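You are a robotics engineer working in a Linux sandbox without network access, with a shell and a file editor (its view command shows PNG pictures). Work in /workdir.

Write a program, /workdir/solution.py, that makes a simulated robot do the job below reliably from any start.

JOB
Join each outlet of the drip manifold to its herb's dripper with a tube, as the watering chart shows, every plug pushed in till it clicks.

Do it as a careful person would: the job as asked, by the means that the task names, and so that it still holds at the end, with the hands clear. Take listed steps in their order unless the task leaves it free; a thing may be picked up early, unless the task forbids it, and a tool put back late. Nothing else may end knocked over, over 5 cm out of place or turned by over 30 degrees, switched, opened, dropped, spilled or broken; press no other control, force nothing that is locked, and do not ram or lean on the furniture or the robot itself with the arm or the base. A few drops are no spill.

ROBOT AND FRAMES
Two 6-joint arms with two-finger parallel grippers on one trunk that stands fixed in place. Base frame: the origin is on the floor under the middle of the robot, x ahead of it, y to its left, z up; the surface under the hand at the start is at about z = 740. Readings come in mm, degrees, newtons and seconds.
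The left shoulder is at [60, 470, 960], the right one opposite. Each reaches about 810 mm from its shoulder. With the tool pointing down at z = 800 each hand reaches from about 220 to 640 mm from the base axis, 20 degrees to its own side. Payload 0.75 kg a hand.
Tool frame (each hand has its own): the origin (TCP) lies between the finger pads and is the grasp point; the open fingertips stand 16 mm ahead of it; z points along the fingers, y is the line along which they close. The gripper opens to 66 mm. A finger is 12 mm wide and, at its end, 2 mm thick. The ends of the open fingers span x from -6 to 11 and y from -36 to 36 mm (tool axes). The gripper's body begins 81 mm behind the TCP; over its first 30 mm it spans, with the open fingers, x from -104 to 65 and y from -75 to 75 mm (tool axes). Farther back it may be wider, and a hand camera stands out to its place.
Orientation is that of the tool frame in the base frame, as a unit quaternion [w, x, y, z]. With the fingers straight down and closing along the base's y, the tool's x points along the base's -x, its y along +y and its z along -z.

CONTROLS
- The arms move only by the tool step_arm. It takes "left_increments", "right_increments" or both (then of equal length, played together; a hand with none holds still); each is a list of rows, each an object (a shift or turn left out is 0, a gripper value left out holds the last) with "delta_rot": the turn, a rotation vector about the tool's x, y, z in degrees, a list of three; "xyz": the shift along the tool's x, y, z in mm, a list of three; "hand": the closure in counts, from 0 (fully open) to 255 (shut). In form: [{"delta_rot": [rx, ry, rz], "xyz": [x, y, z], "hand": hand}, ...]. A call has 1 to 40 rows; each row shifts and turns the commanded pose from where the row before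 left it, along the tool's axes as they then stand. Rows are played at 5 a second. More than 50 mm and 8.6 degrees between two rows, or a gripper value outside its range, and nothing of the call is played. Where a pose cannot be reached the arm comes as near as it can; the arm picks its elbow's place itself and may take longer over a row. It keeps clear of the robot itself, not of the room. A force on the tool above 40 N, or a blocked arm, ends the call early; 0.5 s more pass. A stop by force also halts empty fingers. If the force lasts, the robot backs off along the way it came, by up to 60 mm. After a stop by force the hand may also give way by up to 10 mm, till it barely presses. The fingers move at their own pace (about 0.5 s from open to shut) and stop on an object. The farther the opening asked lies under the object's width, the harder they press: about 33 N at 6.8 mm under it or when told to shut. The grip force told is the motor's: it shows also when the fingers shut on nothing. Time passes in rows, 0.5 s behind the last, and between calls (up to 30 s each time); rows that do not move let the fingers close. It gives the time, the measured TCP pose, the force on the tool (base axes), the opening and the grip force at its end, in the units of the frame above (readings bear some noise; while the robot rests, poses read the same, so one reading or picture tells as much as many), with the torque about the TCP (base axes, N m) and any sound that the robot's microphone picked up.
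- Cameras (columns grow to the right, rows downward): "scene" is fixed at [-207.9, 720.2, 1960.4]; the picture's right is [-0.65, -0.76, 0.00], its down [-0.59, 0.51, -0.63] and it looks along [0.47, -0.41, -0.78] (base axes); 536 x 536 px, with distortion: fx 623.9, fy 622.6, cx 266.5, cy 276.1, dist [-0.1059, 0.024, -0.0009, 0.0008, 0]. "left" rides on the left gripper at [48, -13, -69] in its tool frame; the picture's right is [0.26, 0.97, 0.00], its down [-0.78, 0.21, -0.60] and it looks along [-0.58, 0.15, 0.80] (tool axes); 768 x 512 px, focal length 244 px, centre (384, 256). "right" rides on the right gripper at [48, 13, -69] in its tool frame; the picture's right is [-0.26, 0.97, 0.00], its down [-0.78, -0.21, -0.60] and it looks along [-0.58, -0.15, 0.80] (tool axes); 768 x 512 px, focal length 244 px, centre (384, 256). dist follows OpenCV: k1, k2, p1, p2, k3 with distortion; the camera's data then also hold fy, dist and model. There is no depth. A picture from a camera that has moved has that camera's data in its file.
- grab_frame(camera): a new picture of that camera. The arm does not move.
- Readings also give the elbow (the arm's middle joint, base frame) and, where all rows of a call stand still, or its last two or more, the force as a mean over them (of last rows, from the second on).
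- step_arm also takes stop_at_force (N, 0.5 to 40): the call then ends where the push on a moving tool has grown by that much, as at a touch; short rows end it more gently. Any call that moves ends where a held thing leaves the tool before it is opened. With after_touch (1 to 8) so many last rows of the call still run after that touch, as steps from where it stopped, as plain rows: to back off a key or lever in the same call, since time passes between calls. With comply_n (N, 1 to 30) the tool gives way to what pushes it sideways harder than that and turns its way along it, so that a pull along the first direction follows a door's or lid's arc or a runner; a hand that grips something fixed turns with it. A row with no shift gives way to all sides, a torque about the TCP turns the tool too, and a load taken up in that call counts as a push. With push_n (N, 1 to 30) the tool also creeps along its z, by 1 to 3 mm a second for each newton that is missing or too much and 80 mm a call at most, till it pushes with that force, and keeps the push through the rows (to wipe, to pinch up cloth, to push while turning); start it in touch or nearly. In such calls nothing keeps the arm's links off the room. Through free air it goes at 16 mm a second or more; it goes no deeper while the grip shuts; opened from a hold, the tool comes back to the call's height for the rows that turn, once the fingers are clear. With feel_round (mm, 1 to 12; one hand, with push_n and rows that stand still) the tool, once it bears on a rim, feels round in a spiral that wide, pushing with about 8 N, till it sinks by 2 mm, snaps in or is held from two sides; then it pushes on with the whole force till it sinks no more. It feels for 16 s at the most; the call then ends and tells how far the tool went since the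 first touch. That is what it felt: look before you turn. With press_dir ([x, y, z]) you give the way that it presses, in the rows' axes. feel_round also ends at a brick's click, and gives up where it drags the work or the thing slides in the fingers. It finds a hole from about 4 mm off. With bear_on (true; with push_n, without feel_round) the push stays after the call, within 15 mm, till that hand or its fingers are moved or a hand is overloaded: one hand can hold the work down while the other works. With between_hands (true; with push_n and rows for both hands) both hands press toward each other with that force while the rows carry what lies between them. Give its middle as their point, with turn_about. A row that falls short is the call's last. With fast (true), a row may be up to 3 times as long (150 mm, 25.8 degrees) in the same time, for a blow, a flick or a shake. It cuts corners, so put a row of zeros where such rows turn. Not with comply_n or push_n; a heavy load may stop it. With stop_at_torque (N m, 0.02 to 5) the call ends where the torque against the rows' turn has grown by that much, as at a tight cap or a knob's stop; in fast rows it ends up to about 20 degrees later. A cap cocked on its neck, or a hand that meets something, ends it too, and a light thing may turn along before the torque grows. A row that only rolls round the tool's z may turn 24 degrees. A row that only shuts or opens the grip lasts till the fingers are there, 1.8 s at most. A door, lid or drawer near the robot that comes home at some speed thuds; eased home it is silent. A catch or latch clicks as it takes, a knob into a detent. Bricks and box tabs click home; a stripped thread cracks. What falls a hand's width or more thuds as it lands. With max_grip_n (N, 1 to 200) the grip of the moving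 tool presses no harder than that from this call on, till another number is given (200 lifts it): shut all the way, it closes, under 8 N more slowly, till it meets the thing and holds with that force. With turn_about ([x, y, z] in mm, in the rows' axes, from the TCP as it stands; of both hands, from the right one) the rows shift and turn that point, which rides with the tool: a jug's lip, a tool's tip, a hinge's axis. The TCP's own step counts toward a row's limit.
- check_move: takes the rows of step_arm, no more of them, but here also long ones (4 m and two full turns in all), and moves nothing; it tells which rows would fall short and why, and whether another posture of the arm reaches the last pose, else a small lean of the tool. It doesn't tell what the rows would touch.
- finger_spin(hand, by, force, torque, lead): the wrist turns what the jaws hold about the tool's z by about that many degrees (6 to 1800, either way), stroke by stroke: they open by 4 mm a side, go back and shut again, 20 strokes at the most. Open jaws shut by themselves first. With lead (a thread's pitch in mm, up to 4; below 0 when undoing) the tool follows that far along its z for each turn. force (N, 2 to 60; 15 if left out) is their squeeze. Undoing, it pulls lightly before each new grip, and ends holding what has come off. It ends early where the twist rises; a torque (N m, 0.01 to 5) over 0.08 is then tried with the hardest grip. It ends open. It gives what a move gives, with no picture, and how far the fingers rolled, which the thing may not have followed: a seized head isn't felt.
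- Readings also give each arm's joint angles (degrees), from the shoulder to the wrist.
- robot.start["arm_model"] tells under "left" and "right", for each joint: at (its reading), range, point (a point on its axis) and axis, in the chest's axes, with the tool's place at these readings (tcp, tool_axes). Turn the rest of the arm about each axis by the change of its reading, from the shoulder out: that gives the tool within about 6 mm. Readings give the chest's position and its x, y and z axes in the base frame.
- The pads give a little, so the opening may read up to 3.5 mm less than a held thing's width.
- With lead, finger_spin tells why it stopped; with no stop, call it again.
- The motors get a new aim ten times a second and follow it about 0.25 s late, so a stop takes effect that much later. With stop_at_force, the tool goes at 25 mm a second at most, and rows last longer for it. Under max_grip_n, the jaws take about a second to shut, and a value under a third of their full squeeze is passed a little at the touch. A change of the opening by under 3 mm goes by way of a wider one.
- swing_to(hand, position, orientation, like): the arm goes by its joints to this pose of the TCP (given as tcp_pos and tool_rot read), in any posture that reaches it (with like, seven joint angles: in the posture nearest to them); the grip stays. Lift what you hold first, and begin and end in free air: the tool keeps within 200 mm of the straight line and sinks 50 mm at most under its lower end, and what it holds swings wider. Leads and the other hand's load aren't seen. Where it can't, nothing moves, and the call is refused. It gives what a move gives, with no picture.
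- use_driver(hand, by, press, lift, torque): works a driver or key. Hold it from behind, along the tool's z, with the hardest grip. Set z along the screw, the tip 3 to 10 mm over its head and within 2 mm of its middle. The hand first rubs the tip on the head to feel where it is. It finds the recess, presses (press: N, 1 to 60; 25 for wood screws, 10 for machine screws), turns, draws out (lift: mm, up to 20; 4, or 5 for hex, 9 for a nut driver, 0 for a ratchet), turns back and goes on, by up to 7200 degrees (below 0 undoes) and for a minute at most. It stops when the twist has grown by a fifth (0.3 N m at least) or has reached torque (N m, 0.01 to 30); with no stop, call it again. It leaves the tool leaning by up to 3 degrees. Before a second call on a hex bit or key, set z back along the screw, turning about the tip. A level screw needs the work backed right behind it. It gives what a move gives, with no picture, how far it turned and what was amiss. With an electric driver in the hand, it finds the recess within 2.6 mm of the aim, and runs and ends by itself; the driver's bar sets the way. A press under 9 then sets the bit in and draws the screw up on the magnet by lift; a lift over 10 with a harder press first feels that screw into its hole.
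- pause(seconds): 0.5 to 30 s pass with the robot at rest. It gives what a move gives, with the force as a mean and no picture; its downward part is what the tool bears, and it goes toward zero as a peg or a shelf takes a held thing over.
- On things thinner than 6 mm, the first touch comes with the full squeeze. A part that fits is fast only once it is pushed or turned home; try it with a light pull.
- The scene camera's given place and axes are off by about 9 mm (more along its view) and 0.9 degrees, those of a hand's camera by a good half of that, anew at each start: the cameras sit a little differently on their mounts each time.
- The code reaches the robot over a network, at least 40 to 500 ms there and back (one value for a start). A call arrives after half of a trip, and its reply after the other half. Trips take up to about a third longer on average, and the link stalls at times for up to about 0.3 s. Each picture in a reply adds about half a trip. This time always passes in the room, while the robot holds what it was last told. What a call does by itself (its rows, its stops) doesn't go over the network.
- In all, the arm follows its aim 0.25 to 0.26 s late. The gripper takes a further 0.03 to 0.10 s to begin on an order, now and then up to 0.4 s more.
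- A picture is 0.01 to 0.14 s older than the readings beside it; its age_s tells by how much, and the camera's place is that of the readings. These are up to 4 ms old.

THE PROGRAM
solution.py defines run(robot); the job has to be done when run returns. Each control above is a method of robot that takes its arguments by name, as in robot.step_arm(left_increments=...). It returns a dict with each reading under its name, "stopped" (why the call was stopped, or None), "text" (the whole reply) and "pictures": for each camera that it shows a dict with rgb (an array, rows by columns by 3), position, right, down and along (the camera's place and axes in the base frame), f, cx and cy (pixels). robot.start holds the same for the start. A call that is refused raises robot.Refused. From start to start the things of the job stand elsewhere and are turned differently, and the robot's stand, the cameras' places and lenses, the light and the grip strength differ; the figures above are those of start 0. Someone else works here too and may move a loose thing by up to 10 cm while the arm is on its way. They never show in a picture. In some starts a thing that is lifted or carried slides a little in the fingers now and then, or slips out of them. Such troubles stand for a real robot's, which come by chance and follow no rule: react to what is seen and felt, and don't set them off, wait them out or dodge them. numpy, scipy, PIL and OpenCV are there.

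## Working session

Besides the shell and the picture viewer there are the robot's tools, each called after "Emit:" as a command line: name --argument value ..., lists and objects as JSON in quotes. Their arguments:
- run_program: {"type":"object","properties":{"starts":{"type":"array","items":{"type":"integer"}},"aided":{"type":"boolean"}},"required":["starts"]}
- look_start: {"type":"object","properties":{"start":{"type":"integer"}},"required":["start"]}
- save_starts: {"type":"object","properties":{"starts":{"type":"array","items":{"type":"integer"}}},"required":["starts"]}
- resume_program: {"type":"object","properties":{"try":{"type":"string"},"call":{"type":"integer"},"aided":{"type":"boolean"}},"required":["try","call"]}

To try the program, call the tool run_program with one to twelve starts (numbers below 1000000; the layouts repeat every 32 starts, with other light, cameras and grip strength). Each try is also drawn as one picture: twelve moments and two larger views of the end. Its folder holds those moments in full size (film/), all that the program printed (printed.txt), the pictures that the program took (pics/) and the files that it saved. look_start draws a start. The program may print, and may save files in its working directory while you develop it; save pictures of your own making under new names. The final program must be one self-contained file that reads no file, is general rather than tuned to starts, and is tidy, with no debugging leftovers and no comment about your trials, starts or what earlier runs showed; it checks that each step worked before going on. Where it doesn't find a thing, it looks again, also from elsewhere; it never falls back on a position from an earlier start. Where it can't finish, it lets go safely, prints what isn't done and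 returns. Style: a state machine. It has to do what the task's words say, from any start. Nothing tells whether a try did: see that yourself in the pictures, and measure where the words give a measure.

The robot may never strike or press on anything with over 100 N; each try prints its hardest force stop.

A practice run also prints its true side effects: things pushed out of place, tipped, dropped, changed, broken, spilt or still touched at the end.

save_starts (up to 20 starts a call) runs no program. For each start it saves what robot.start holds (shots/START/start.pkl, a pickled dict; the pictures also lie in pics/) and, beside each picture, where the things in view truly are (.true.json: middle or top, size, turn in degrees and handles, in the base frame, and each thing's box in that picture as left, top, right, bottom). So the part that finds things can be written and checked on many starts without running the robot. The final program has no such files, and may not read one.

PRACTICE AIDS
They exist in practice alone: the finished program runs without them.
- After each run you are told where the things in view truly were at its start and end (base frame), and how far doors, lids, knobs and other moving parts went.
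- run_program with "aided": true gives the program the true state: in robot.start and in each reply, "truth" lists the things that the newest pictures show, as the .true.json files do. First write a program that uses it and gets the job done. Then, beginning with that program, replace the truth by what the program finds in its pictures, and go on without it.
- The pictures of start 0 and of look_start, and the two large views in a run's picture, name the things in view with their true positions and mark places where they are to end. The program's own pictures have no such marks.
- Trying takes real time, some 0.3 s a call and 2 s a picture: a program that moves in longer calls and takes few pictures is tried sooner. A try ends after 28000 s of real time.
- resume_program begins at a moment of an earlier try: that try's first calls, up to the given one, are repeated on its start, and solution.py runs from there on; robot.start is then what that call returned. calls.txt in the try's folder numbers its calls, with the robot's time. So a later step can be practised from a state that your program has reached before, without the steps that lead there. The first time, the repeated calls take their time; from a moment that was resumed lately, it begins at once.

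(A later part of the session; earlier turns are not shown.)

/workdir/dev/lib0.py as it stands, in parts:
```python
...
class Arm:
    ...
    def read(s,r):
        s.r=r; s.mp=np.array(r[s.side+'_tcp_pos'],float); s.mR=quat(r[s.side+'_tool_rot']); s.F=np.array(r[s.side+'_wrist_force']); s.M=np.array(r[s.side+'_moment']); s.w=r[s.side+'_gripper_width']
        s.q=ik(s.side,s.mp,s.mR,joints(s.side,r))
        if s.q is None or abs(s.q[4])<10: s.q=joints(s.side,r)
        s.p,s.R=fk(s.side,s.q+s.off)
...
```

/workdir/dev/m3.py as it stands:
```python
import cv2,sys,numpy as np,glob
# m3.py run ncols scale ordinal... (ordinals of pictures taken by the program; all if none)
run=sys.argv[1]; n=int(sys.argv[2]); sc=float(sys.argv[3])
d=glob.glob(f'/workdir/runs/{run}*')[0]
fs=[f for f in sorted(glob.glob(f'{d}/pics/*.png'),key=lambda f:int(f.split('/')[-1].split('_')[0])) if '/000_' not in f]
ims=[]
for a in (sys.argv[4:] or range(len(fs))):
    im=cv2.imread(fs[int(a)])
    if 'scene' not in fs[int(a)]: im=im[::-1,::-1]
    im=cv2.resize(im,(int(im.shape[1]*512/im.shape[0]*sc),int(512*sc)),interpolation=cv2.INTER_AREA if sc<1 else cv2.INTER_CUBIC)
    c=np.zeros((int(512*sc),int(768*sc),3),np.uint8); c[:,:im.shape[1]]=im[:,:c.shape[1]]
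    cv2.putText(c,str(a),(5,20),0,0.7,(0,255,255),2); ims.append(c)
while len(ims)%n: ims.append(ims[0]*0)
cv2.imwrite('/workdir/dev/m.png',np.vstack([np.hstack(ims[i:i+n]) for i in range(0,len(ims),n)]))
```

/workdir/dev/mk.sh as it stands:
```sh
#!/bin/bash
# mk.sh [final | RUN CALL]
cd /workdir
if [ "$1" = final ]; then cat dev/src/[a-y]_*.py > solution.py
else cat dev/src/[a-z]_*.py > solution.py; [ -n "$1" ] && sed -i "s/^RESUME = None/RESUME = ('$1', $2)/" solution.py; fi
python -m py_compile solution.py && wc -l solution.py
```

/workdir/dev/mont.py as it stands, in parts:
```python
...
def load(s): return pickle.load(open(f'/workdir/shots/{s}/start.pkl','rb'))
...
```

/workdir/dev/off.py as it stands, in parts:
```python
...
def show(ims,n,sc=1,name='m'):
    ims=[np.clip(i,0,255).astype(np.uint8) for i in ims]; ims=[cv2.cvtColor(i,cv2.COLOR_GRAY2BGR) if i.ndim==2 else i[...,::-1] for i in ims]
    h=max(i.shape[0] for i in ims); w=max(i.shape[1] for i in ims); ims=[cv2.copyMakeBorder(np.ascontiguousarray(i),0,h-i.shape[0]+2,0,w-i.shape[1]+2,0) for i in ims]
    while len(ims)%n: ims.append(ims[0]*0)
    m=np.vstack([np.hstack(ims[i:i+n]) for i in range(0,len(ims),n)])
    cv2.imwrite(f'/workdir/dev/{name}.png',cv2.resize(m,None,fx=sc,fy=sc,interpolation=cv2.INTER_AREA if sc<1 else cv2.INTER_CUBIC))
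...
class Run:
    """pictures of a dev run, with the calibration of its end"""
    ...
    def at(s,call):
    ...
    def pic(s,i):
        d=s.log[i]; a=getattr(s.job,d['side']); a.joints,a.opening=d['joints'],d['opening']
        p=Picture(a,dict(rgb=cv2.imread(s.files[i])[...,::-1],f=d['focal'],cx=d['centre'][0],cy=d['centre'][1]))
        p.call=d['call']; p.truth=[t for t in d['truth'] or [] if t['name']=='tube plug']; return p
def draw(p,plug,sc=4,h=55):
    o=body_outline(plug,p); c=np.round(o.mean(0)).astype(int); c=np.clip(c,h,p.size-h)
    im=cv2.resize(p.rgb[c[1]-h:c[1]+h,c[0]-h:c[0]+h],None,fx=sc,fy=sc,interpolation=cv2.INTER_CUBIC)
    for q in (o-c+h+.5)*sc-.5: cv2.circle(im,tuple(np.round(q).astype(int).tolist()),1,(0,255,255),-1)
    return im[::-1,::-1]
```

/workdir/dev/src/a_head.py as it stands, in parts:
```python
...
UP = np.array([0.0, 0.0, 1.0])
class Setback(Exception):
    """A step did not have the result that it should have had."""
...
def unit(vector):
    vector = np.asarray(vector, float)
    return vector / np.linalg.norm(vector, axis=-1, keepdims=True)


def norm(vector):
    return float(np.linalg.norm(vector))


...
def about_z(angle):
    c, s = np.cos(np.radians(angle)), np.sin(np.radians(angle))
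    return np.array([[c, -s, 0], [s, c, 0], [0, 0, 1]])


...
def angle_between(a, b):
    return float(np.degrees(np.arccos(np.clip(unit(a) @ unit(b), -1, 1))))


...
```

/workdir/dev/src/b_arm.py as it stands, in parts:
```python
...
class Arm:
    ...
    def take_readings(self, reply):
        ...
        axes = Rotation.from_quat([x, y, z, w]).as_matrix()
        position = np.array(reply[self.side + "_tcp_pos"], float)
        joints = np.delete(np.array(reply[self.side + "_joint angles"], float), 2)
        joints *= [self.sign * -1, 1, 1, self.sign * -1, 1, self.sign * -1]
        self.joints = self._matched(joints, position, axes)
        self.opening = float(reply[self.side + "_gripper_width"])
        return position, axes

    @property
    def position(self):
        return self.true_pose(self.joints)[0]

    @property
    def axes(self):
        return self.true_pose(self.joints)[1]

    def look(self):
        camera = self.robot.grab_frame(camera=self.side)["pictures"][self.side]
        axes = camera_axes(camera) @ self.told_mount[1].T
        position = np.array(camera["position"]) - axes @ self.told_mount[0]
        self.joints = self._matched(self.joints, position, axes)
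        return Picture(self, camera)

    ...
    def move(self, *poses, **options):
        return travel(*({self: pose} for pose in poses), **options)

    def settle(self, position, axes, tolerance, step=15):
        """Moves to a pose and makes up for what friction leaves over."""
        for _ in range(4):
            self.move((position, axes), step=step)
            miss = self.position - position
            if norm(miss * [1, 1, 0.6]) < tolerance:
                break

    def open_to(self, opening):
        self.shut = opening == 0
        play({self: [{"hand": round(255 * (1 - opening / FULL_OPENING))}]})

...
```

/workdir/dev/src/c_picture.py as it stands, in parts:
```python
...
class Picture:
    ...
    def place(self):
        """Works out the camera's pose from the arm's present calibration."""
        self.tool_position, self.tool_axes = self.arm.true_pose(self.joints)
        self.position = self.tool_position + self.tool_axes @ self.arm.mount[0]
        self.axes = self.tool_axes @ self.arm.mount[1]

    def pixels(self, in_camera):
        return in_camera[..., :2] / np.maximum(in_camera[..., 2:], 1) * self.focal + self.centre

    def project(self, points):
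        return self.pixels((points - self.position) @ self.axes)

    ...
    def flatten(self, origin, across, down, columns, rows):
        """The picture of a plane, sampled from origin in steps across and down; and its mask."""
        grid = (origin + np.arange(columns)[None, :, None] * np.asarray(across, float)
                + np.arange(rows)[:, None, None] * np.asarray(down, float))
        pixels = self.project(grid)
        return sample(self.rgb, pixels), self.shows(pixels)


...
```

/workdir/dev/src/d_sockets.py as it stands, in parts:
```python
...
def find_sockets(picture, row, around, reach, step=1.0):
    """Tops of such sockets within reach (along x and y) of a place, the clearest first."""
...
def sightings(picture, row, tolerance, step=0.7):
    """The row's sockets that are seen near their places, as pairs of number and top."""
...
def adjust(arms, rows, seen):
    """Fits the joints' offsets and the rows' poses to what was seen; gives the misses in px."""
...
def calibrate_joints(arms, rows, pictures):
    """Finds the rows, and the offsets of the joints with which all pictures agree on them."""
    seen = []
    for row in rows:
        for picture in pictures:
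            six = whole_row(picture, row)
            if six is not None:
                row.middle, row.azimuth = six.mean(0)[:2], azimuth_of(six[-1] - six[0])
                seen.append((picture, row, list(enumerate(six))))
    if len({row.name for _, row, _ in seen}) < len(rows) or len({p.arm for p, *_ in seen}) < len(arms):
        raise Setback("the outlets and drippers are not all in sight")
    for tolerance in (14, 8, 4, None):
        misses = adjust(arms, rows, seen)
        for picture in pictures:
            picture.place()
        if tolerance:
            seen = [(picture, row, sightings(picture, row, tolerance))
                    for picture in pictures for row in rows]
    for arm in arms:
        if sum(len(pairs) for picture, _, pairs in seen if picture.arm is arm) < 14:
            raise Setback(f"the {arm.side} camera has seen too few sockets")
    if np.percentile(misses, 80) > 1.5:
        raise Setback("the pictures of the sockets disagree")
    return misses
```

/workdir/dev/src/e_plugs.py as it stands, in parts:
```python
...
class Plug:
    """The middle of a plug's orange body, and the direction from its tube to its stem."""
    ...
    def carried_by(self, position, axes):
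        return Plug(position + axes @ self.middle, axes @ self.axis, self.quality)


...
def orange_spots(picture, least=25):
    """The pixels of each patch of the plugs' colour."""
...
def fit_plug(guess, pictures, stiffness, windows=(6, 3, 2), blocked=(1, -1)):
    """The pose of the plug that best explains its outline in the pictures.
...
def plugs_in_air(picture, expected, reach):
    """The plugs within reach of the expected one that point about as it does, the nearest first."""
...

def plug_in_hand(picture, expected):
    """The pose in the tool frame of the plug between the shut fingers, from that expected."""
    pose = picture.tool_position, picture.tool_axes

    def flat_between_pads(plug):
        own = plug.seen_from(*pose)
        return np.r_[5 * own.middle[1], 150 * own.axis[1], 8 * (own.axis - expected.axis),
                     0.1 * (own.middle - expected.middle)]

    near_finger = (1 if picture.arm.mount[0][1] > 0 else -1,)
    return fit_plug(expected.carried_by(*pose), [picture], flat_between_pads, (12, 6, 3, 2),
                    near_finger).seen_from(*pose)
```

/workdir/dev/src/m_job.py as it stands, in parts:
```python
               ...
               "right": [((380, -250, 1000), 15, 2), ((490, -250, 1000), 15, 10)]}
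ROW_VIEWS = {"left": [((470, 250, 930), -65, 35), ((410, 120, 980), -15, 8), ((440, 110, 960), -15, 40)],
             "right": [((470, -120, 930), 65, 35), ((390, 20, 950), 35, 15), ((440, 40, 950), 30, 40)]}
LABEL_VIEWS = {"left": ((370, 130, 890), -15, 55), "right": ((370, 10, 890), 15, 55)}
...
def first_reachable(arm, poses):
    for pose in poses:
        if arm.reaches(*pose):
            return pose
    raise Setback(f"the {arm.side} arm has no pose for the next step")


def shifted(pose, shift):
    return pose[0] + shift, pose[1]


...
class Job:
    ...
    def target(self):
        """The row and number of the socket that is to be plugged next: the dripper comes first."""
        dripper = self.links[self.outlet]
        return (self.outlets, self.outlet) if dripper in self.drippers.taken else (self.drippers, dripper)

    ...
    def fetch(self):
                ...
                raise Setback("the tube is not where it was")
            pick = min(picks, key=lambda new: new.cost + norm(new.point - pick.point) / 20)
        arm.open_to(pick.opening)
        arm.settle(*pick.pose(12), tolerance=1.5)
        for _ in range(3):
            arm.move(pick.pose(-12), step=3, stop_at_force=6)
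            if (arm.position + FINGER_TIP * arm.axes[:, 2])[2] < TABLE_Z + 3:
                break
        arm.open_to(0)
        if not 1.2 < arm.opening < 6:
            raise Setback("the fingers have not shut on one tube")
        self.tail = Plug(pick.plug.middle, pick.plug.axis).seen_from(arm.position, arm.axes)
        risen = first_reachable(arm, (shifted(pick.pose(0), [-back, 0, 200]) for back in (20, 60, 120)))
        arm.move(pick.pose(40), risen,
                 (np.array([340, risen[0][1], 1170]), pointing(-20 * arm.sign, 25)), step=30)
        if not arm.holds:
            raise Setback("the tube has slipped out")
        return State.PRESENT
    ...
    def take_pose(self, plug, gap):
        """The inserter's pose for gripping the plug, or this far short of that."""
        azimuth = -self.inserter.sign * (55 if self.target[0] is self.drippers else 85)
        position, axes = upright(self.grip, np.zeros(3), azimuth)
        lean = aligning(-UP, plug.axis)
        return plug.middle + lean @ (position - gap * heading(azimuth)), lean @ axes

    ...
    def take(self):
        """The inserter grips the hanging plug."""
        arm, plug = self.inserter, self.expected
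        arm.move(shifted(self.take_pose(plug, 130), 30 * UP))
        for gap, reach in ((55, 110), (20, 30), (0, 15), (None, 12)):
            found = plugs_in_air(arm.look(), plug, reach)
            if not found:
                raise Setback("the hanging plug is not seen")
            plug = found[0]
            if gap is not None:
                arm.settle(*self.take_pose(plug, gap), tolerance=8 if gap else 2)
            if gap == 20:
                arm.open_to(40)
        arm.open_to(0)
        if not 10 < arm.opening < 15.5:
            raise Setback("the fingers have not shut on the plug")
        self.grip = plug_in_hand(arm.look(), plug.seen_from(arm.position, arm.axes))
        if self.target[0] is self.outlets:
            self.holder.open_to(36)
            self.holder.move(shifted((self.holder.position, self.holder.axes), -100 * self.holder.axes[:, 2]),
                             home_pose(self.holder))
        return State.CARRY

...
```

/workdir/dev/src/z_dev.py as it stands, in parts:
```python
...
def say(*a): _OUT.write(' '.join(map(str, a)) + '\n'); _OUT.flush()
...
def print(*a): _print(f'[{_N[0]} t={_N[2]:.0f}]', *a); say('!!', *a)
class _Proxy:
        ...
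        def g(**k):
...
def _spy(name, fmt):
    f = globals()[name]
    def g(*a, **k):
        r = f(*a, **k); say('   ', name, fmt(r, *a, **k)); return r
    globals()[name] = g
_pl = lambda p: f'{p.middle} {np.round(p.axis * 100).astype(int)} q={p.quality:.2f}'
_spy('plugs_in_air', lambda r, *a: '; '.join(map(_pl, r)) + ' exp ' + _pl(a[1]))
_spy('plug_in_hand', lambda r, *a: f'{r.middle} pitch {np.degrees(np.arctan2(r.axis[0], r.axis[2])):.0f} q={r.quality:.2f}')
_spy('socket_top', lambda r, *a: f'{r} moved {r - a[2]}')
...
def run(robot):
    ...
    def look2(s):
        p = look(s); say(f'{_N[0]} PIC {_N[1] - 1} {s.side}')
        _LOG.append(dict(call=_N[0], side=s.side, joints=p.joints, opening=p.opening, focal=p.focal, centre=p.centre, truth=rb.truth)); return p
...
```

View /workdir/dev/m.png

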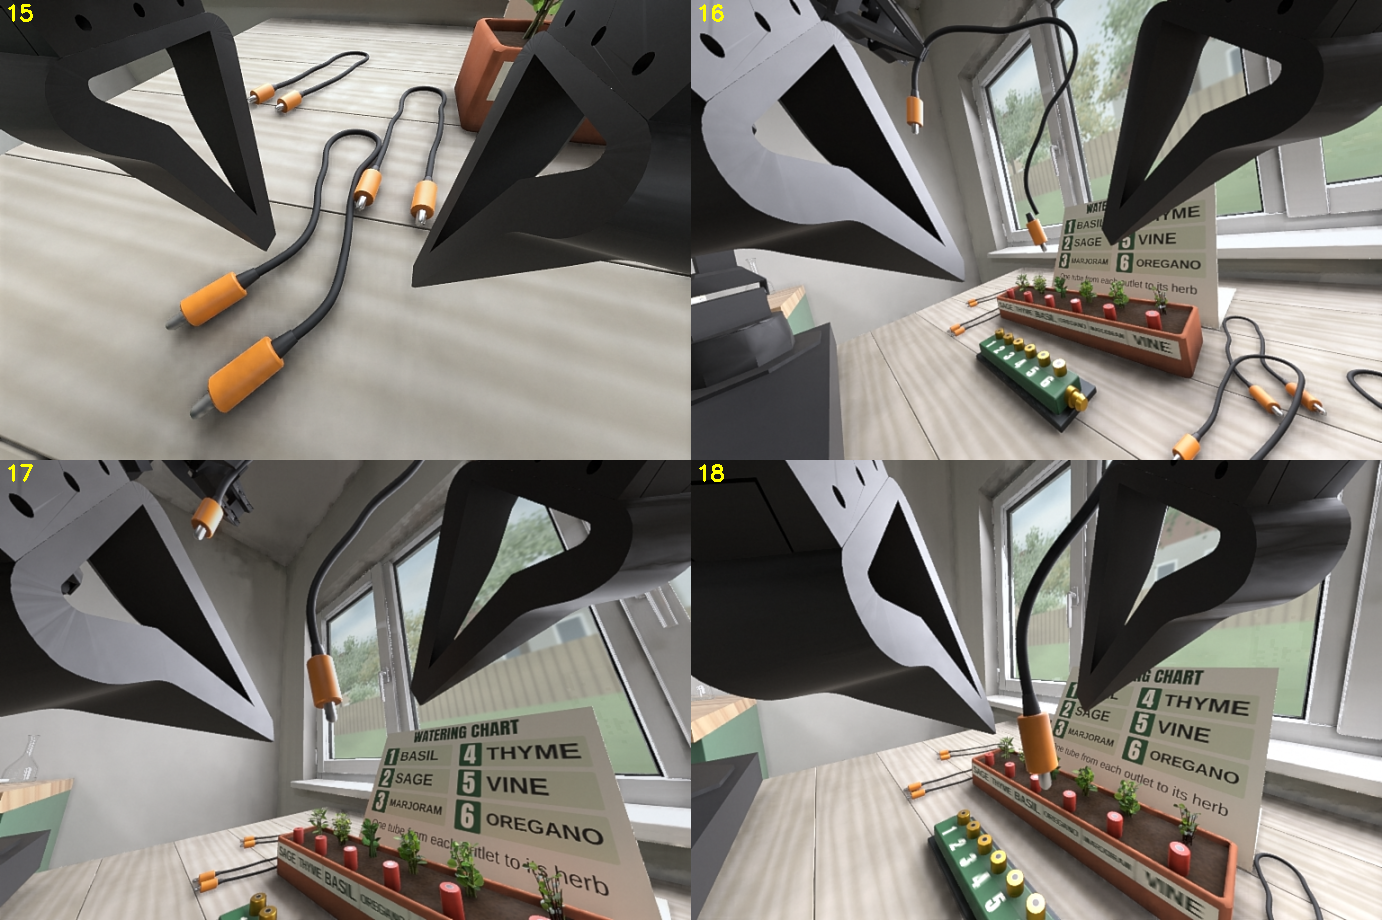

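```bash
cd /workdir/dev/src && python - <<'EOF'
import re
def sub(f,a,b):
    s=open(f).read(); assert s.count(a)==1,(f,a,s.count(a)); open(f,'w').write(s.replace(a,b))
sub('d_sockets.py','''    if len({row.name for _, row, _ in seen}) < len(rows) or len({p.arm for p, *_ in seen}) < len(arms):
        raise Setback("the outlets and drippers are not all in sight")
    for tolerance in (14, 8, 4, None):
        misses = adjust(arms, rows, seen)
        for picture in pictures:
            picture.place()
        if tolerance:
            seen = [(picture, row, sightings(picture, row, tolerance))
                    for picture in pictures for row in rows]
''','''    if len({row.name for _, row, _ in seen}) < len(rows):
        raise Setback("the outlets and drippers are not all in sight")
    for tolerance in (30, 14, 8, 4, None):
        misses = adjust(arms, rows, seen)
        for picture in pictures:
            picture.place()
        if tolerance:
            distinct = [row for row in rows if row.spacing > 2 * tolerance]
            seen = ([entry for entry in seen if entry[1] not in distinct]
                    + [(picture, row, sightings(picture, row, tolerance))
                       for picture in pictures for row in distinct])
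''')
sub('m_job.py','''((410, 120, 980), -15, 8)''','''((410, 120, 980), -15, 16)''')
sub('m_job.py','''((390, 20, 950), 35, 15), ((440, 40, 950), 30, 40)''','''((390, 20, 950), 35, 28), ((430, 50, 960), 25, 50)''')
sub('b_arm.py','''    @property
    def holds(self):''','''    def rest(self, seconds):
        self.take_readings(self.robot.pause(seconds=seconds))

    @property
    def holds(self):''')
sub('e_plugs.py','''def plug_in_hand(''','''def hanging_plug(arm, expected, reach):
    """The plug that hangs near the expected place, once it has stopped swinging; and its picture."""
    sight = None
    for _ in range(8):
        picture = arm.look()
        found = plugs_in_air(picture, expected, reach)
        last, sight = sight, found[0].middle - picture.position if found else None
        if sight is None and last is None and _ > 1:
            break
        if sight is not None and last is not None and angle_between(sight, last) < 0.5:
            return found[0], picture
        arm.rest(0.7)
    raise Setback("no plug is seen hanging still")


def plug_from_views(pictures, expected, reach):
    """The plug in the newest picture, at the distance at which the other pictures show it too."""
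    found = plugs_in_air(pictures[-1], expected, reach)
    if not found:
        raise Setback("the hanging plug is not where it was")
    plug, origin = found[0], pictures[-1].position
    spots = [np.array([pixels.mean(0) for pixels in orange_spots(picture, 60)]) for picture in pictures[:-1]]
    places = origin + np.linspace(0.75, 1.15, 41)[:, None] * (plug.middle - origin)
    gaps = sum(np.linalg.norm(picture.project(places)[:, None] - own, axis=2).min(1)
               for picture, own in zip(pictures, spots))
    both = fit_plug(Plug(places[gaps.argmin()], plug.axis), pictures, lambda trial: 6 * (trial.axis - expected.axis))
    return both if both.quality > 0.55 else plug


def plug_in_hand(''')
s=open('m_job.py').read()
a=s.index('        arm.move(shifted(self.take_pose(plug, 130), 30 * UP))'); b=s.index('        arm.open_to(0)\n        if not 10 <')
s=s[:a]+'''        arm.move(shifted(self.take_pose(plug, 130), 30 * UP))
        plug, _ = hanging_plug(arm, plug, 110 if self.target[0] is self.drippers else 60)
        position, axes = self.take_pose(Plug(plug.middle, -UP), 50)
        arm.move(first_reachable(arm, ((plug.middle + about_z(angle) @ (position - plug.middle), about_z(angle / 2) @ axes)
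                                       for angle in arm.sign * np.array([-24, 24, -12, 12]))), step=25)
        plug, side_view = hanging_plug(arm, Plug(plug.middle, unit(plug.axis - UP)), 45)
        arm.move(self.take_pose(Plug(plug.middle, -UP), 40), step=20)
        plug = plug_from_views([side_view, arm.look()], plug, 35)
        arm.open_to(44)
        for _ in range(3):
            arm.settle(*self.take_pose(plug, 0), tolerance=2)
            before, plug = plug, plug_from_views([side_view, arm.look()], plug, 25)
            if norm(plug.middle - before.middle) < 3:
                break
'''+s[b:]
open('m_job.py','w').write(s)
sub('z_dev.py','''_spy('plug_in_hand',''','''_spy('plug_from_views', lambda r, *a: _pl(r))
_spy('plug_in_hand',''')
sub('z_dev.py','''lambda r, *a: f'{r.middle} pitch {np.degrees(np.arctan2(r.axis[0], r.axis[2])):.0f} q={r.quality:.2f}')''','''lambda r, *a: ' exp '.join(f'{r.middle} pitch {np.degrees(np.arctan2(r.axis[0], r.axis[2])):.0f} q={r.quality:.2f}' for r in (r, a[1])))''')
sub('z_dev.py','''        p = look(s); say(f'{_N[0]} PIC {_N[1] - 1} {s.side}')''','''        p = look(s); say(f'{_N[0]} PIC {_N[1] - 1} {s.side}', *[t['middle'] for t in rb.truth or [] if t['name'] == 'tube plug' and t['middle'][2] > 845])''')
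EOF
cd /workdir; python - <<'EOF'
import pickle
l,s=pickle.load(open('/workdir/runs/020_start3/log.pkl','rb'))
print([t for t in l[-1]['truth'] if t['name']=='tube plug'][:2])
EOF
dev/mk.sh
```

```text
[{'name': 'tube plug', 'centre': [411.0, 384.0, 747.0], 'size': [14.0, 14.0, 42.0], 'yaw': -94.0, 'tilt': 90, 'foot_top_z': [740.0, 754.0]}, {'name': 'tube plug', 'centre': [408.0, 348.0, 747.0], 'size': [14.0, 14.0, 42.0], 'yaw': -96.0, 'tilt': 90, 'foot_top_z': [740.0, 754.0]}]
1464 solution.py
```

```bash
cd /workdir; sed -i "s/\[t\['middle'\] for t in rb.truth or \[\] if t\['name'\] == 'tube plug' and t\['middle'\]\[2\] > 845\]/[(*map(int, t['centre']), t['tilt']) for t in rb.truth or [] if t['name'] == 'tube plug' and t['centre'][2] > 845]/" dev/src/z_dev.py; grep -c "'centre'\]" dev/src/z_dev.py; dev/mk.sh
```

```text
1
1464 solution.py
```

Emit:
run_program --starts '[0,3]' --aided true

```text
start 0: the program ran to its end; ended at 151 s after 95 calls; force stops 0; side effects: dl tube1 a is still touched; picture: runs/021_start0/film.png
truly, at the start (base frame, mm): drip tube middle [558.0, 322.0, 743.0]; tube plug middle [476.0, 317.0, 747.0], turned -117.0 degrees; tube plug middle [459.0, 283.0, 747.0], turned -117.0 degrees; drip tube middle [441.0, 471.0, 743.0]; tube plug middle [332.0, 452.0, 747.0], turned -57.0 degrees; tube plug middle [352.0, 420.0, 747.0], turned -57.0 degrees; drip tube middle [617.0, 572.0, 743.0]; tube plug middle [512.0, 543.0, 747.0], turned -64.0 degrees; tube plug middle [528.0, 509.0, 747.0], turned -64.0 degrees; drip tube middle [470.0, -190.0, 743.0]; tube plug middle [391.0, -111.0, 747.0], turned -124.0 degrees; tube plug middle [362.0, -163.0, 747.0], turned -116.0 degrees; drip tube middle [465.0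, -244.0, 745.0]; tube plug middle [357.0, -236.0, 747.0], turned -85.0 degrees; tube plug middle [359.0, -277.0, 747.0], turned -80.0 degrees; drip tube middle [426.0, -341.0, 743.0]
truly, at the end (base frame, mm): drip tube middle [558.0, 322.0, 743.0]; tube plug middle [476.0, 317.0, 747.0], turned -117.0 degrees; tube plug middle [459.0, 283.0, 747.0], turned -117.0 degrees; drip tube middle [459.0, -18.0, 911.0]; tube plug middle [376.0, 19.0, 873.0], turned -113.0 degrees; tube plug middle [545.0, 42.0, 830.0], turned -58.0 degrees; drip tube middle [617.0, 572.0, 743.0]; tube plug middle [512.0, 543.0, 747.0], turned -64.0 degrees; tube plug middle [528.0, 509.0, 747.0], turned -64.0 degrees; drip tube middle [470.0, -190.0, 743.0]; tube plug middle [391.0, -111.0, 747.0], turned -124.0 degrees; drip tube middle [465.0, -244.0, 745.0]; tube plug middle [357.0, -236.0, 747.0], turned -85.0 degrees; tube plug middle [359.0, -277.0, 747.0], turned -80.0 degrees; drip tube middle [426.0, -341.0, 743.0]; drip manifold middle [429.0, 61.0, 764.0], turned -89.0 degrees
[95 t=151] INSERT: the outlet is not where it was
taken [] [3] calls 95 pics 37 t 151 real 517

start 3: the program ran to its end; ended at 83 s after 64 calls; force stops 0; side effects: dl tube1 a is still touched; dl tube1 is still touched; picture: runs/021_start3/film.png
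truly, at the start (base frame, mm): drip tube middle [516.0, 357.0, 743.0]; tube plug middle [411.0, 386.0, 747.0], turned -95.0 degrees; tube plug middle [408.0, 348.0, 747.0], turned -96.0 degrees; drip tube middle [406.0, 406.0, 743.0]; tube plug middle [319.0, 443.0, 747.0], turned -128.0 degrees; tube plug middle [296.0, 414.0, 747.0], turned -128.0 degrees; drip tube middle [630.0, 475.0, 743.0]; tube plug middle [533.0, 525.0, 747.0], turned -107.0 degrees; tube plug middle [522.0, 488.0, 747.0], turned -107.0 degrees; drip tube middle [632.0, -180.0, 743.0]; tube plug middle [522.0, -201.0, 747.0], turned -52.0 degrees; tube plug middle [546.0, -231.0, 747.0], turned -52.0 degrees; drip tube middle [516.0, -192.0, 749.0]; tube plug middle [419.0, -147.0, 747.0], turned -107.0 degrees; tube plug middle [408.0, -183.0, 747.0], turned -107.0 degrees; drip tube middle [550.0, -315.0, 743.0]
truly, at the end (base frame, mm): drip tube middle [516.0, 357.0, 743.0]; tube plug middle [411.0, 384.0, 747.0], turned -94.0 degrees; tube plug middle [408.0, 348.0, 747.0], turned -96.0 degrees; drip tube middle [522.0, 47.0, 1008.0]; tube plug middle [548.0, 66.0, 830.0], turned 128.0 degrees; tube plug middle [450.0, 84.0, 1065.0], turned 140.0 degrees; drip tube middle [630.0, 475.0, 743.0]; tube plug middle [533.0, 525.0, 747.0], turned -107.0 degrees; tube plug middle [522.0, 488.0, 747.0], turned -107.0 degrees; tube plug middle [522.0, -201.0, 747.0], turned -52.0 degrees; tube plug middle [546.0, -231.0, 747.0], turned -52.0 degrees; drip tube middle [516.0, -192.0, 749.0]; tube plug middle [419.0, -147.0, 747.0], turned -107.0 degrees; tube plug middle [408.0, -183.0, 747.0], turned -107.0 degrees; drip tube middle [550.0, -315.0, 743.0]; tube plug middle [444.0, -341.0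, 747.0], turned -66.0 degrees
[64 t=83] INSERT: the plug has not clicked
taken [] [] calls 64 pics 25 t 83 real 266
```

```bash
cd /workdir; sed -n '/== PRESENT/,$p' runs/021_start0/out.txt | cut -c1-330; echo ------; sed -n '/== PRESENT/,$p' runs/021_start3/out.txt | cut -c1-330
```

```text
== PRESENT call 38 outlet 5 real 138
39 t=59 r1 [ 338 -253 1031] F=[1 0 0] w=65.9
40 t=64 l23 [ 317    5 1178] F=[-1  6 -3] w=3.3
== TAKE call 40 outlet 5 real 158
41 t=67 r9 [ 273 -154 1002] F=[2 3 0] w=65.9
42 PIC 16 right (296, 27, 1125, 33) (348, -52, 968, 2)
    plugs_in_air [354.8 -51.5 967. ] [  -3   -8 -100] q=0.92 exp [349.4 -49.1 955. ] [   0    0 -100] q=1.00
43 t=69
44 PIC 17 right (296, 26, 1125, 33) (349, -53, 968, 2)
    plugs_in_air [360.1 -48.5 965.9] [   3   -4 -100] q=0.94 exp [349.4 -49.1 955. ] [   0    0 -100] q=1.00
45 t=71
46 PIC 18 right (296, 26, 1125, 33) (350, -53, 968, 2)
    plugs_in_air [359.5 -49.9 966.5] [   2   -5 -100] q=0.94 exp [349.4 -49.1 955. ] [   0    0 -100] q=1.00
47 t=74 r10 [350 -97 981] F=[-4 -2  0] w=65.9
48 PIC 19 right (296, 26, 1125, 33) (350, -54, 968, 2)
    plugs_in_air [352.3 -57.2 969.9] [   2   -5 -100] q=0.86 exp [359.5 -49.9 966.5] [   1   -2 -100] q=1.00
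49 t=76
50 PIC 20 right (296, 26, 1126, 33) (350, -54, 968, 2)
    plugs_in_air [352.2 -57.8 969.9] [   2   -4 -100] q=0.83 exp [359.5 -49.9 966.5] [   1   -2 -100] q=1.00
51 t=79 r9 [328 -89 987] F=[3 4 0] w=65.9
52 PIC 21 right (296, 25, 1126, 33) (350, -54, 969, 2)
    plugs_in_air [355.2 -55.1 969. ] [  -1   -6 -100] q=0.89 exp [352.2 -57.8 969.9] [   2   -4 -100] q=0.83
    plug_from_views [352.  -58.8 970.1] [ -3 -11 -99] q=0.81
53 t=80 r1 [327 -90 986] F=[ 2  2 -1] w=44.0
54 t=82 r4 [349 -55 984] F=[-2 -4 -1] w=44.0
    settled [ 0.  -0.6 -2.1]
55 PIC 22 right (296, 25, 1126, 33) (350, -54, 969, 2)
    plugs_in_air [355.7 -55.3 967.1] [-20 -21 -96] q=0.64 exp [352.  -58.8 970.1] [ -3 -11 -99] q=0.81
    plug_from_views [355.7 -55.3 967.1] [-20 -21 -96] q=0.64
56 t=83 r2 [356 -48 984] F=[-4 -3  0] w=44.0
    settled [1.2 0.3 0.3]
57 PIC 23 right (296, 25, 1126, 33) (350, -54, 969, 2)
    plugs_in_air [352.  -59.3 970.6] [   3   -2 -100] q=0.64 exp [355.7 -55.3 967.1] [-20 -21 -96] q=0.64
    plug_from_views [351.8 -59.4 970.3] [   5    3 -100] q=0.72
58 t=85 r4 [349 -58 986] F=[ 3  3 -1] w=44.0
    settled [ 0.1  0.1 -0.9]
59 PIC 24 right (296, 25, 1126, 33) (350, -54, 969, 2)
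    plugs_in_air [353.4 -58.3 970.1] [ -8 -10 -99] q=0.72 exp [351.8 -59.4 970.3] [   5    3 -100] q=0.72
    plug_from_views [351.9 -59.9 970.5] [  -5   -8 -100] q=0.65
60 t=87 r1 [348 -57 987] F=[2 4 0] w=12.6
61 PIC 25 right (296, 25, 1126, 33) (348, -53, 969, 3)
    plug_in_hand [ 6.5 -0.4 13.2] pitch 59 q=0.67 exp [ 8.3 -2.9 10.9] pitch 59 q=0.65
== CARRY call 61 outlet 5 real 255
62 t=94 l27 [ 476   60 1119] F=[ 5 -6  2] w=3.3 r27 [525 -10 910] F=[1 0 2] w=12.6
== INSERT call 62 outlet 5 real 280
63 PIC 26 right (451, 79, 1067, 33) (522, 0, 892, 8)
    plug_in_hand [ 6.3 -0.5 14.2] pitch 55 q=0.78 exp [ 6.5 -0.4 13.2] pitch 59 q=0.67
    socket_top [548.9  35.2 819. ] moved [0.8 1.5 0. ]
64 t=96 r5 [544  35 872] F=[-5 -4  2] w=12.6
    settled [-0.5  2.9  1.4]
65 PIC 27 right (452, 81, 1067, 34) (543, 43, 854, 4)
    plug_in_hand [ 6.6 -0.2 13.4] pitch 60 q=0.61 exp [ 6.3 -0.5 14.2] pitch 55 q=0.78
    socket_top [549.4  36.  819. ] moved [ 0.5  0.8 -0. ]
66 t=98 r4 [547  31 863] F=[0 1 2] w=12.6
    settled [ 1.  -0.2 -0.7]
67 t=104 r5 [548  32 845] F=[-4 -4  3] w=12.6 the right tool went since the first touch: [1.0, 1.5, -6.9] heard: snap stopped in row 5 (right hand): it sank and bears again, or is held from two sides; the commanded pose is now the measured one
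68 t=105 r1 [548  32 844] F=[0 0 0] w=35.5
69 t=107 r5 [526  -2 851] F=[ 4  5 -2] w=35.5
70 PIC 28 right (451, 82, 1067, 35)
71 t=109 r3 [493 -51 894] F=[ 4  4 -2] w=35.5
== PRESENT call 71 outlet 5 real 345
72 t=110 r1 [492 -52 894] F=[ 4  4 -2] w=65.5
73 t=112 r9 [ 364 -124  955] F=[4 3 0] w=65.5
74 t=121 l37 [389  24 951] F=[0 0 1] w=3.3
== TAKE call 74 outlet 5 real 388
75 t=122 r1 [ 365 -102  953] F=[-4 -3  0] w=65.5
76 PIC 29 right (390, 31, 894, 15)
    plugs_in_air [395.6  40.3 891.6] [  7  25 -96] q=0.89 exp [375.   25.7 905. ] [   0    0 -100] q=1.00
77 t=124
78 PIC 30 right (390, 31, 894, 15)
    plugs_in_air [395.8  42.8 890.3] [  5   9 -99] q=0.86 exp [375.   25.7 905. ] [   0    0 -100] q=1.00
79 t=126 r6 [413  -2 907] F=[-4 -4  0] w=65.5
80 PIC 31 right (390, 32, 894, 16)
    plugs_in_air [390.7  29.3 895.4] [  6  33 -94] q=0.89 exp [395.8  42.8 890.3] [   2    5 -100] q=1.00
81 t=128
82 PIC 32 right (389, 32, 893, 16)
    plugs_in_air [390.5  29.1 895.2] [  6  34 -94] q=0.89 exp [395.8  42.8 890.3] [   2    5 -100] q=1.00
83 t=129 r2 [389  -7 911] F=[ 3  4 -2] w=65.5
84 PIC 33 right (389, 32, 893, 15)
    plugs_in_air [391.7  28.5 894.7] [  8  38 -92] q=0.89 exp [390.5  29.1 895.2] [  6  34 -94] q=0.89
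    plug_from_views [391.2  26.4 895.3] [  6  42 -90] q=0.88
85 t=131 r1 [389  -8 911] F=[ 4  3 -2] w=43.7
86 t=133 r7 [396  18 911] F=[0 0 2] w=43.7
87 t=134 r1 [396  20 911] F=[-4 -3  1] w=43.7
88 t=135 r1 [393  20 909] F=[0 0 0] w=43.7
    settled [-1.2 -0.  -0.4]
89 PIC 34 right (388, 32, 892, 16)
    plugs_in_air [391.2  28.6 895.2] [  9  36 -93] q=0.97 exp [391.2  26.4 895.3] [  6  42 -90] q=0.88
    plug_from_views [391.   27.7 895.2] [  7  33 -94] q=0.90
90 t=137 r1 [392  20 907] F=[1 0 2] w=12.6
91 PIC 35 right (385, 32, 892, 15)
    plug_in_hand [ 6.7 -0.2 12.3] pitch 56 q=0.81 exp [ 6.8 -3.3 12.6] pitch 55 q=0.90
92 t=138 l1 [387  24 947] F=[0 0 0] w=35.5
93 t=143 l19 [ 337  359 1028] F=[ 1  0 -2] w=35.5
== CARRY call 93 outlet 5 real 478
94 t=151 r35 [370  15 883] F=[-1 -5  0] w=12.6
== INSERT call 94 outlet 5 real 512
95 PIC 36 right (376, 19, 873, 3)
    follow_row [440.6  -6.7] -90.0
    plug_in_hand [ 9.2 -0.  10.5] pitch 75 q=0.67 exp [ 6.7 -0.2 12.3] pitch 56 q=0.81
!! INSERT: the outlet is not where it was
------
== PRESENT call 38 outlet 5 real 127
39 t=51 r1 [ 338 -255 1031] F=[2 0 1] w=65.9
40 t=55 l17 [ 312   -1 1184] F=[-2  4 -3] w=3.5
== TAKE call 40 outlet 5 real 144
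41 t=57 r9 [ 267 -153 1000] F=[2 4 0] w=65.9
42 PIC 16 right (353, -63, 984, 10) (300, 6, 1125, 13)
    plugs_in_air [372.2 -39.8 982.7] [ 35  18 -92] q=0.97 exp [349.4 -49.1 955. ] [   0    0 -100] q=1.00
43 t=59
44 PIC 17 right (351, -66, 983, 11) (300, 5, 1125, 13)
    plugs_in_air [370.7 -42.8 981.8] [ 34  16 -93] q=0.97 exp [349.4 -49.1 955. ] [   0    0 -100] q=1.00
45 t=61 r9 [352 -90 989] F=[-3 -2  0] w=65.9
46 PIC 18 right (350, -67, 982, 11) (300, 5, 1126, 13)
    plugs_in_air [352.4 -62.8 983.9] [ 14  -4 -99] q=0.75 exp [370.7 -42.8 981.8] [ 17   8 -98] q=1.00
47 t=63
48 PIC 19 right (350, -67, 982, 11) (300, 5, 1126, 13)
    plugs_in_air [351.7 -64.6 983.8] [ 12  -5 -99] q=0.78 exp [370.7 -42.8 981.8] [ 17   8 -98] q=1.00
49 t=65 r8 [319 -93 998] F=[4 3 0] w=65.9
50 PIC 20 right (350, -67, 981, 11) (299, 5, 1126, 13)
    plugs_in_air [358.1 -57.4 981.1] [ 28   7 -96] q=0.86 exp [351.7 -64.6 983.8] [ 12  -5 -99] q=0.78
    plug_from_views [351.8 -64.4 983.2] [  7 -19 -98] q=0.62
51 t=66 r1 [319 -94 999] F=[ 4  3 -1] w=44.1
52 t=68 r4 [341 -56 997] F=[-1 -5 -1] w=44.1
    settled [-0.5 -0.5 -1.9]
53 PIC 21 right (350, -67, 981, 11) (299, 4, 1126, 13)
    plugs_in_air [352.8 -62.7 981.6] [  7 -20 -98] q=0.83 exp [351.8 -64.4 983.2] [  7 -19 -98] q=0.62
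    plug_from_views [352.2 -63.3 982.2] [  3 -26 -96] q=0.67
54 t=69 r1 [342 -56 997] F=[-2 -4  0] w=12.5
55 PIC 22 right (350, -67, 981, 11) (300, 4, 1126, 13)
    plug_in_hand [ 7.6 -0.7 12.4] pitch 51 q=0.83 exp [ 7.5 -0.3 11.5] pitch 54 q=0.67
== CARRY call 55 outlet 5 real 205
56 t=72 l14 [ 462   76 1124] F=[ 5 -4  3] w=3.5 r14 [509  21 903] F=[1 1 2] w=12.5
== INSERT call 56 outlet 5 real 217
57 PIC 23 right (516, 16, 892, 2) (448, 80, 1065, 14)
    plug_in_hand [ 7.9 -0.6 11.8] pitch 52 q=0.69 exp [ 7.6 -0.7 12.4] pitch 51 q=0.83
    socket_top [542.1  55.8 819. ] moved [ 0.5 -0.5  0. ]
58 t=74 r5 [527  63 864] F=[-6 -5  2] w=12.5
    settled [-1.8  1.5 -0.7]
59 PIC 24 right (535, 57, 853, 3) (450, 83, 1065, 11)
    plug_in_hand [ 8.  -0.4 11.5] pitch 53 q=0.75 exp [ 7.9 -0.6 11.8] pitch 52 q=0.69
    socket_top [542.5  56.1 819.2] moved [0.3 0.3 0.2]
60 t=75 r2 [527  64 856] F=[-2 -1  2] w=12.5
61 t=76 r1 [528  61 850] F=[5 6 0] w=12.5
62 t=77 r1 [528  61 853] F=[0 1 1] w=12.5
63 t=78 r1 [530  62 860] F=[1 3 0] w=12.5
    settled [0.5 0.4 0.8]
64 t=83 r5 [539  72 840] F=[2 2 0] w=12.9 the right tool went since the first touch: [5.0, 5.1, -10.0] stopped in row 5 (right hand): it sank and bears again, or is held from two sides; the commanded pose is now the measured one
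!! INSERT: the plug has not clicked
```

View /workdir/runs/021_start0/film.png

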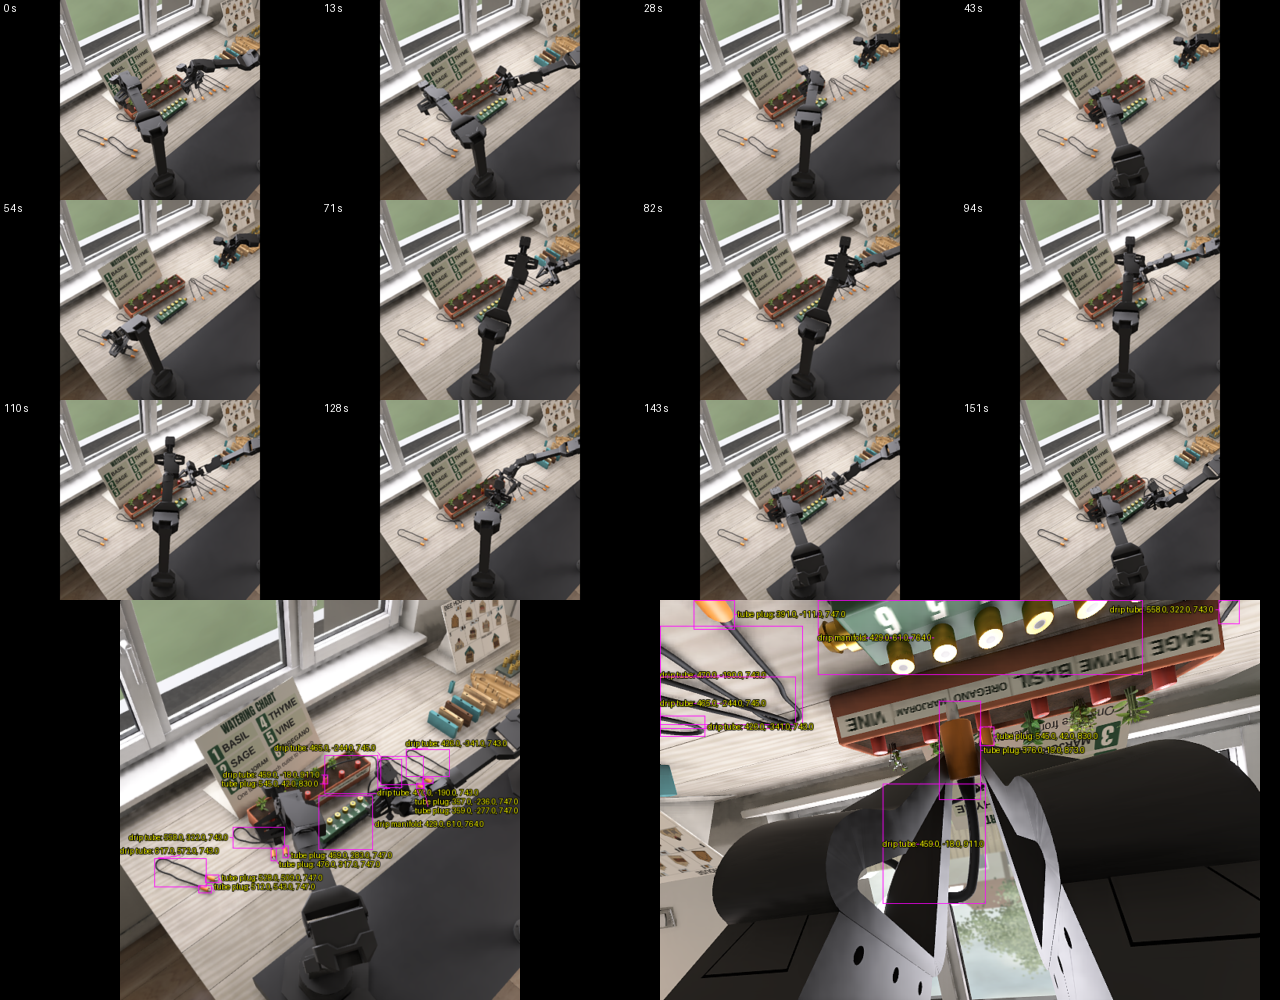

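```bash
cd /workdir; grep calibrate_j runs/021_start*/out.txt; python dev/m3.py 021_start0 3 0.6 22 25 27 28 29 31 34 35 36; cp dev/m.png dev/m1.png;  python dev/m3.py 021_start3 2 0.9 23 24
```

```text
runs/021_start0/out.txt:    calibrate_joints n=54 med=0.34 [-0.2 -0.   0.3 -1.9  0.5  0.5] [-0.1 -0.2  0.2 -2.1 -2.4 -6.1] [440.   95.7] -90 [550.   69.7] -93
runs/021_start3/out.txt:    calibrate_joints n=74 med=0.44 [-1.6 -0.  -0.3  3.6  1.1 -3. ] [-0.5  0.   0.   0.9 -1.3  0.7] [420.2  86. ] -94 [541.2  92.3] -89
```

View /workdir/dev/m1.png

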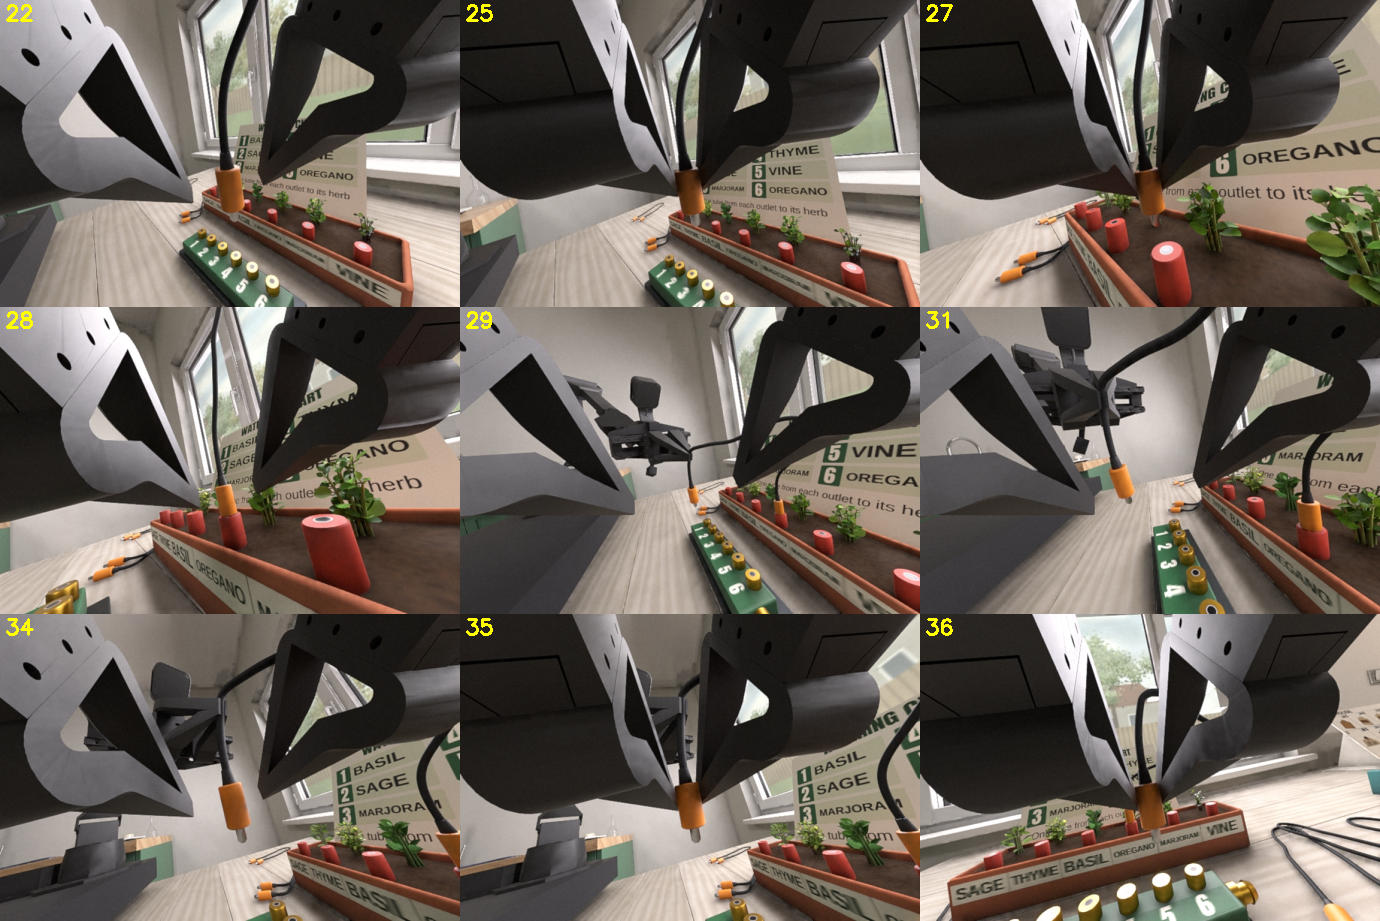

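View /workdir/dev/m.png

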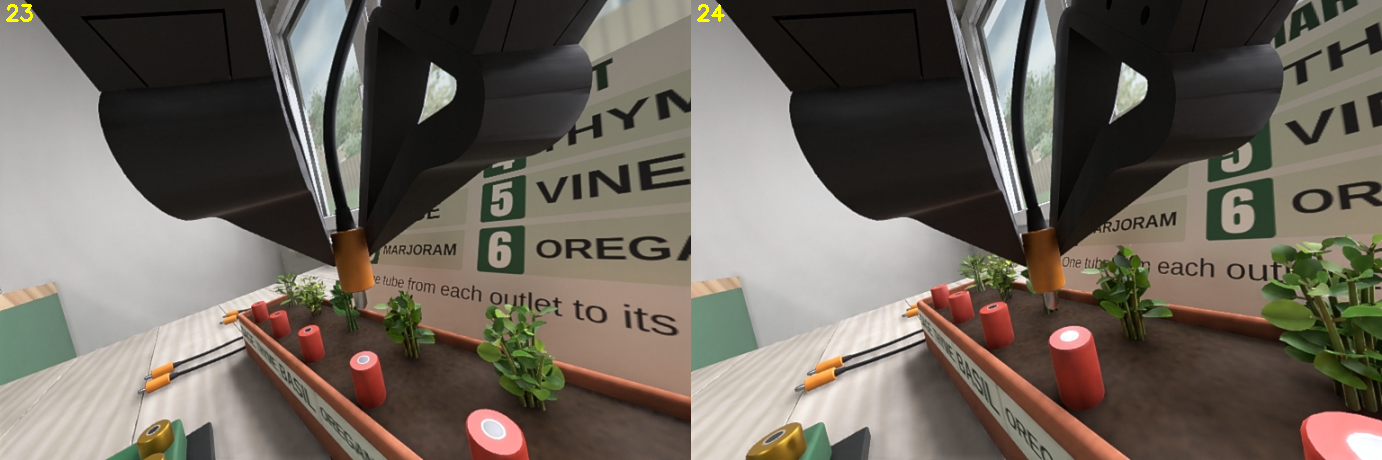

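```bash
cd /workdir/dev; cat > t1.py <<'EOF'
exec(open('off.py').read())
import json
print([ (t['name'],t.get('centre'),t.get('yaw')) for t in json.load(open(glob.glob('/workdir/shots/0/pics/*scene.true.json')[0])) if 'mani' in t['name']])
R=Run('021_start0'); ims=[]
for i,call in ((25,61),(26,62),(27,62),(35,93),(36,94)):
    j=R.at(call); p=R.pic(i); g=plug_in_hand(p,j.grip); print(i,g)
    ims.append(draw(p,g.carried_by(p.tool_position,p.tool_axes),3,60))
p=R.pic(36); j=R.at(94); print(p.position,p.axes[:,2],p.tool_axes[:,2])
hits=find_sockets(p,j.outlets,j.outlets.middle,(150,215)); print(hits)
im,sh=p.flatten(np.array([520,200,789.]),[0,-.7,0],[-.7,0,0],360,360); ims.append(im*sh[...,None])
show(ims,3)
EOF
python t1.py
```

```text
Traceback (most recent call last):
  File "/workdir/dev/t1.py", line 3, in <module>
    print([ (t['name'],t.get('centre'),t.get('yaw')) for t in json.load(open(glob.glob('/workdir/shots/0/pics/*scene.true.json')[0])) if 'mani' in t['name']])
                                                                                                                                                   ~^^^^^^^^
TypeError: string indices must be integers, not 'str'
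```

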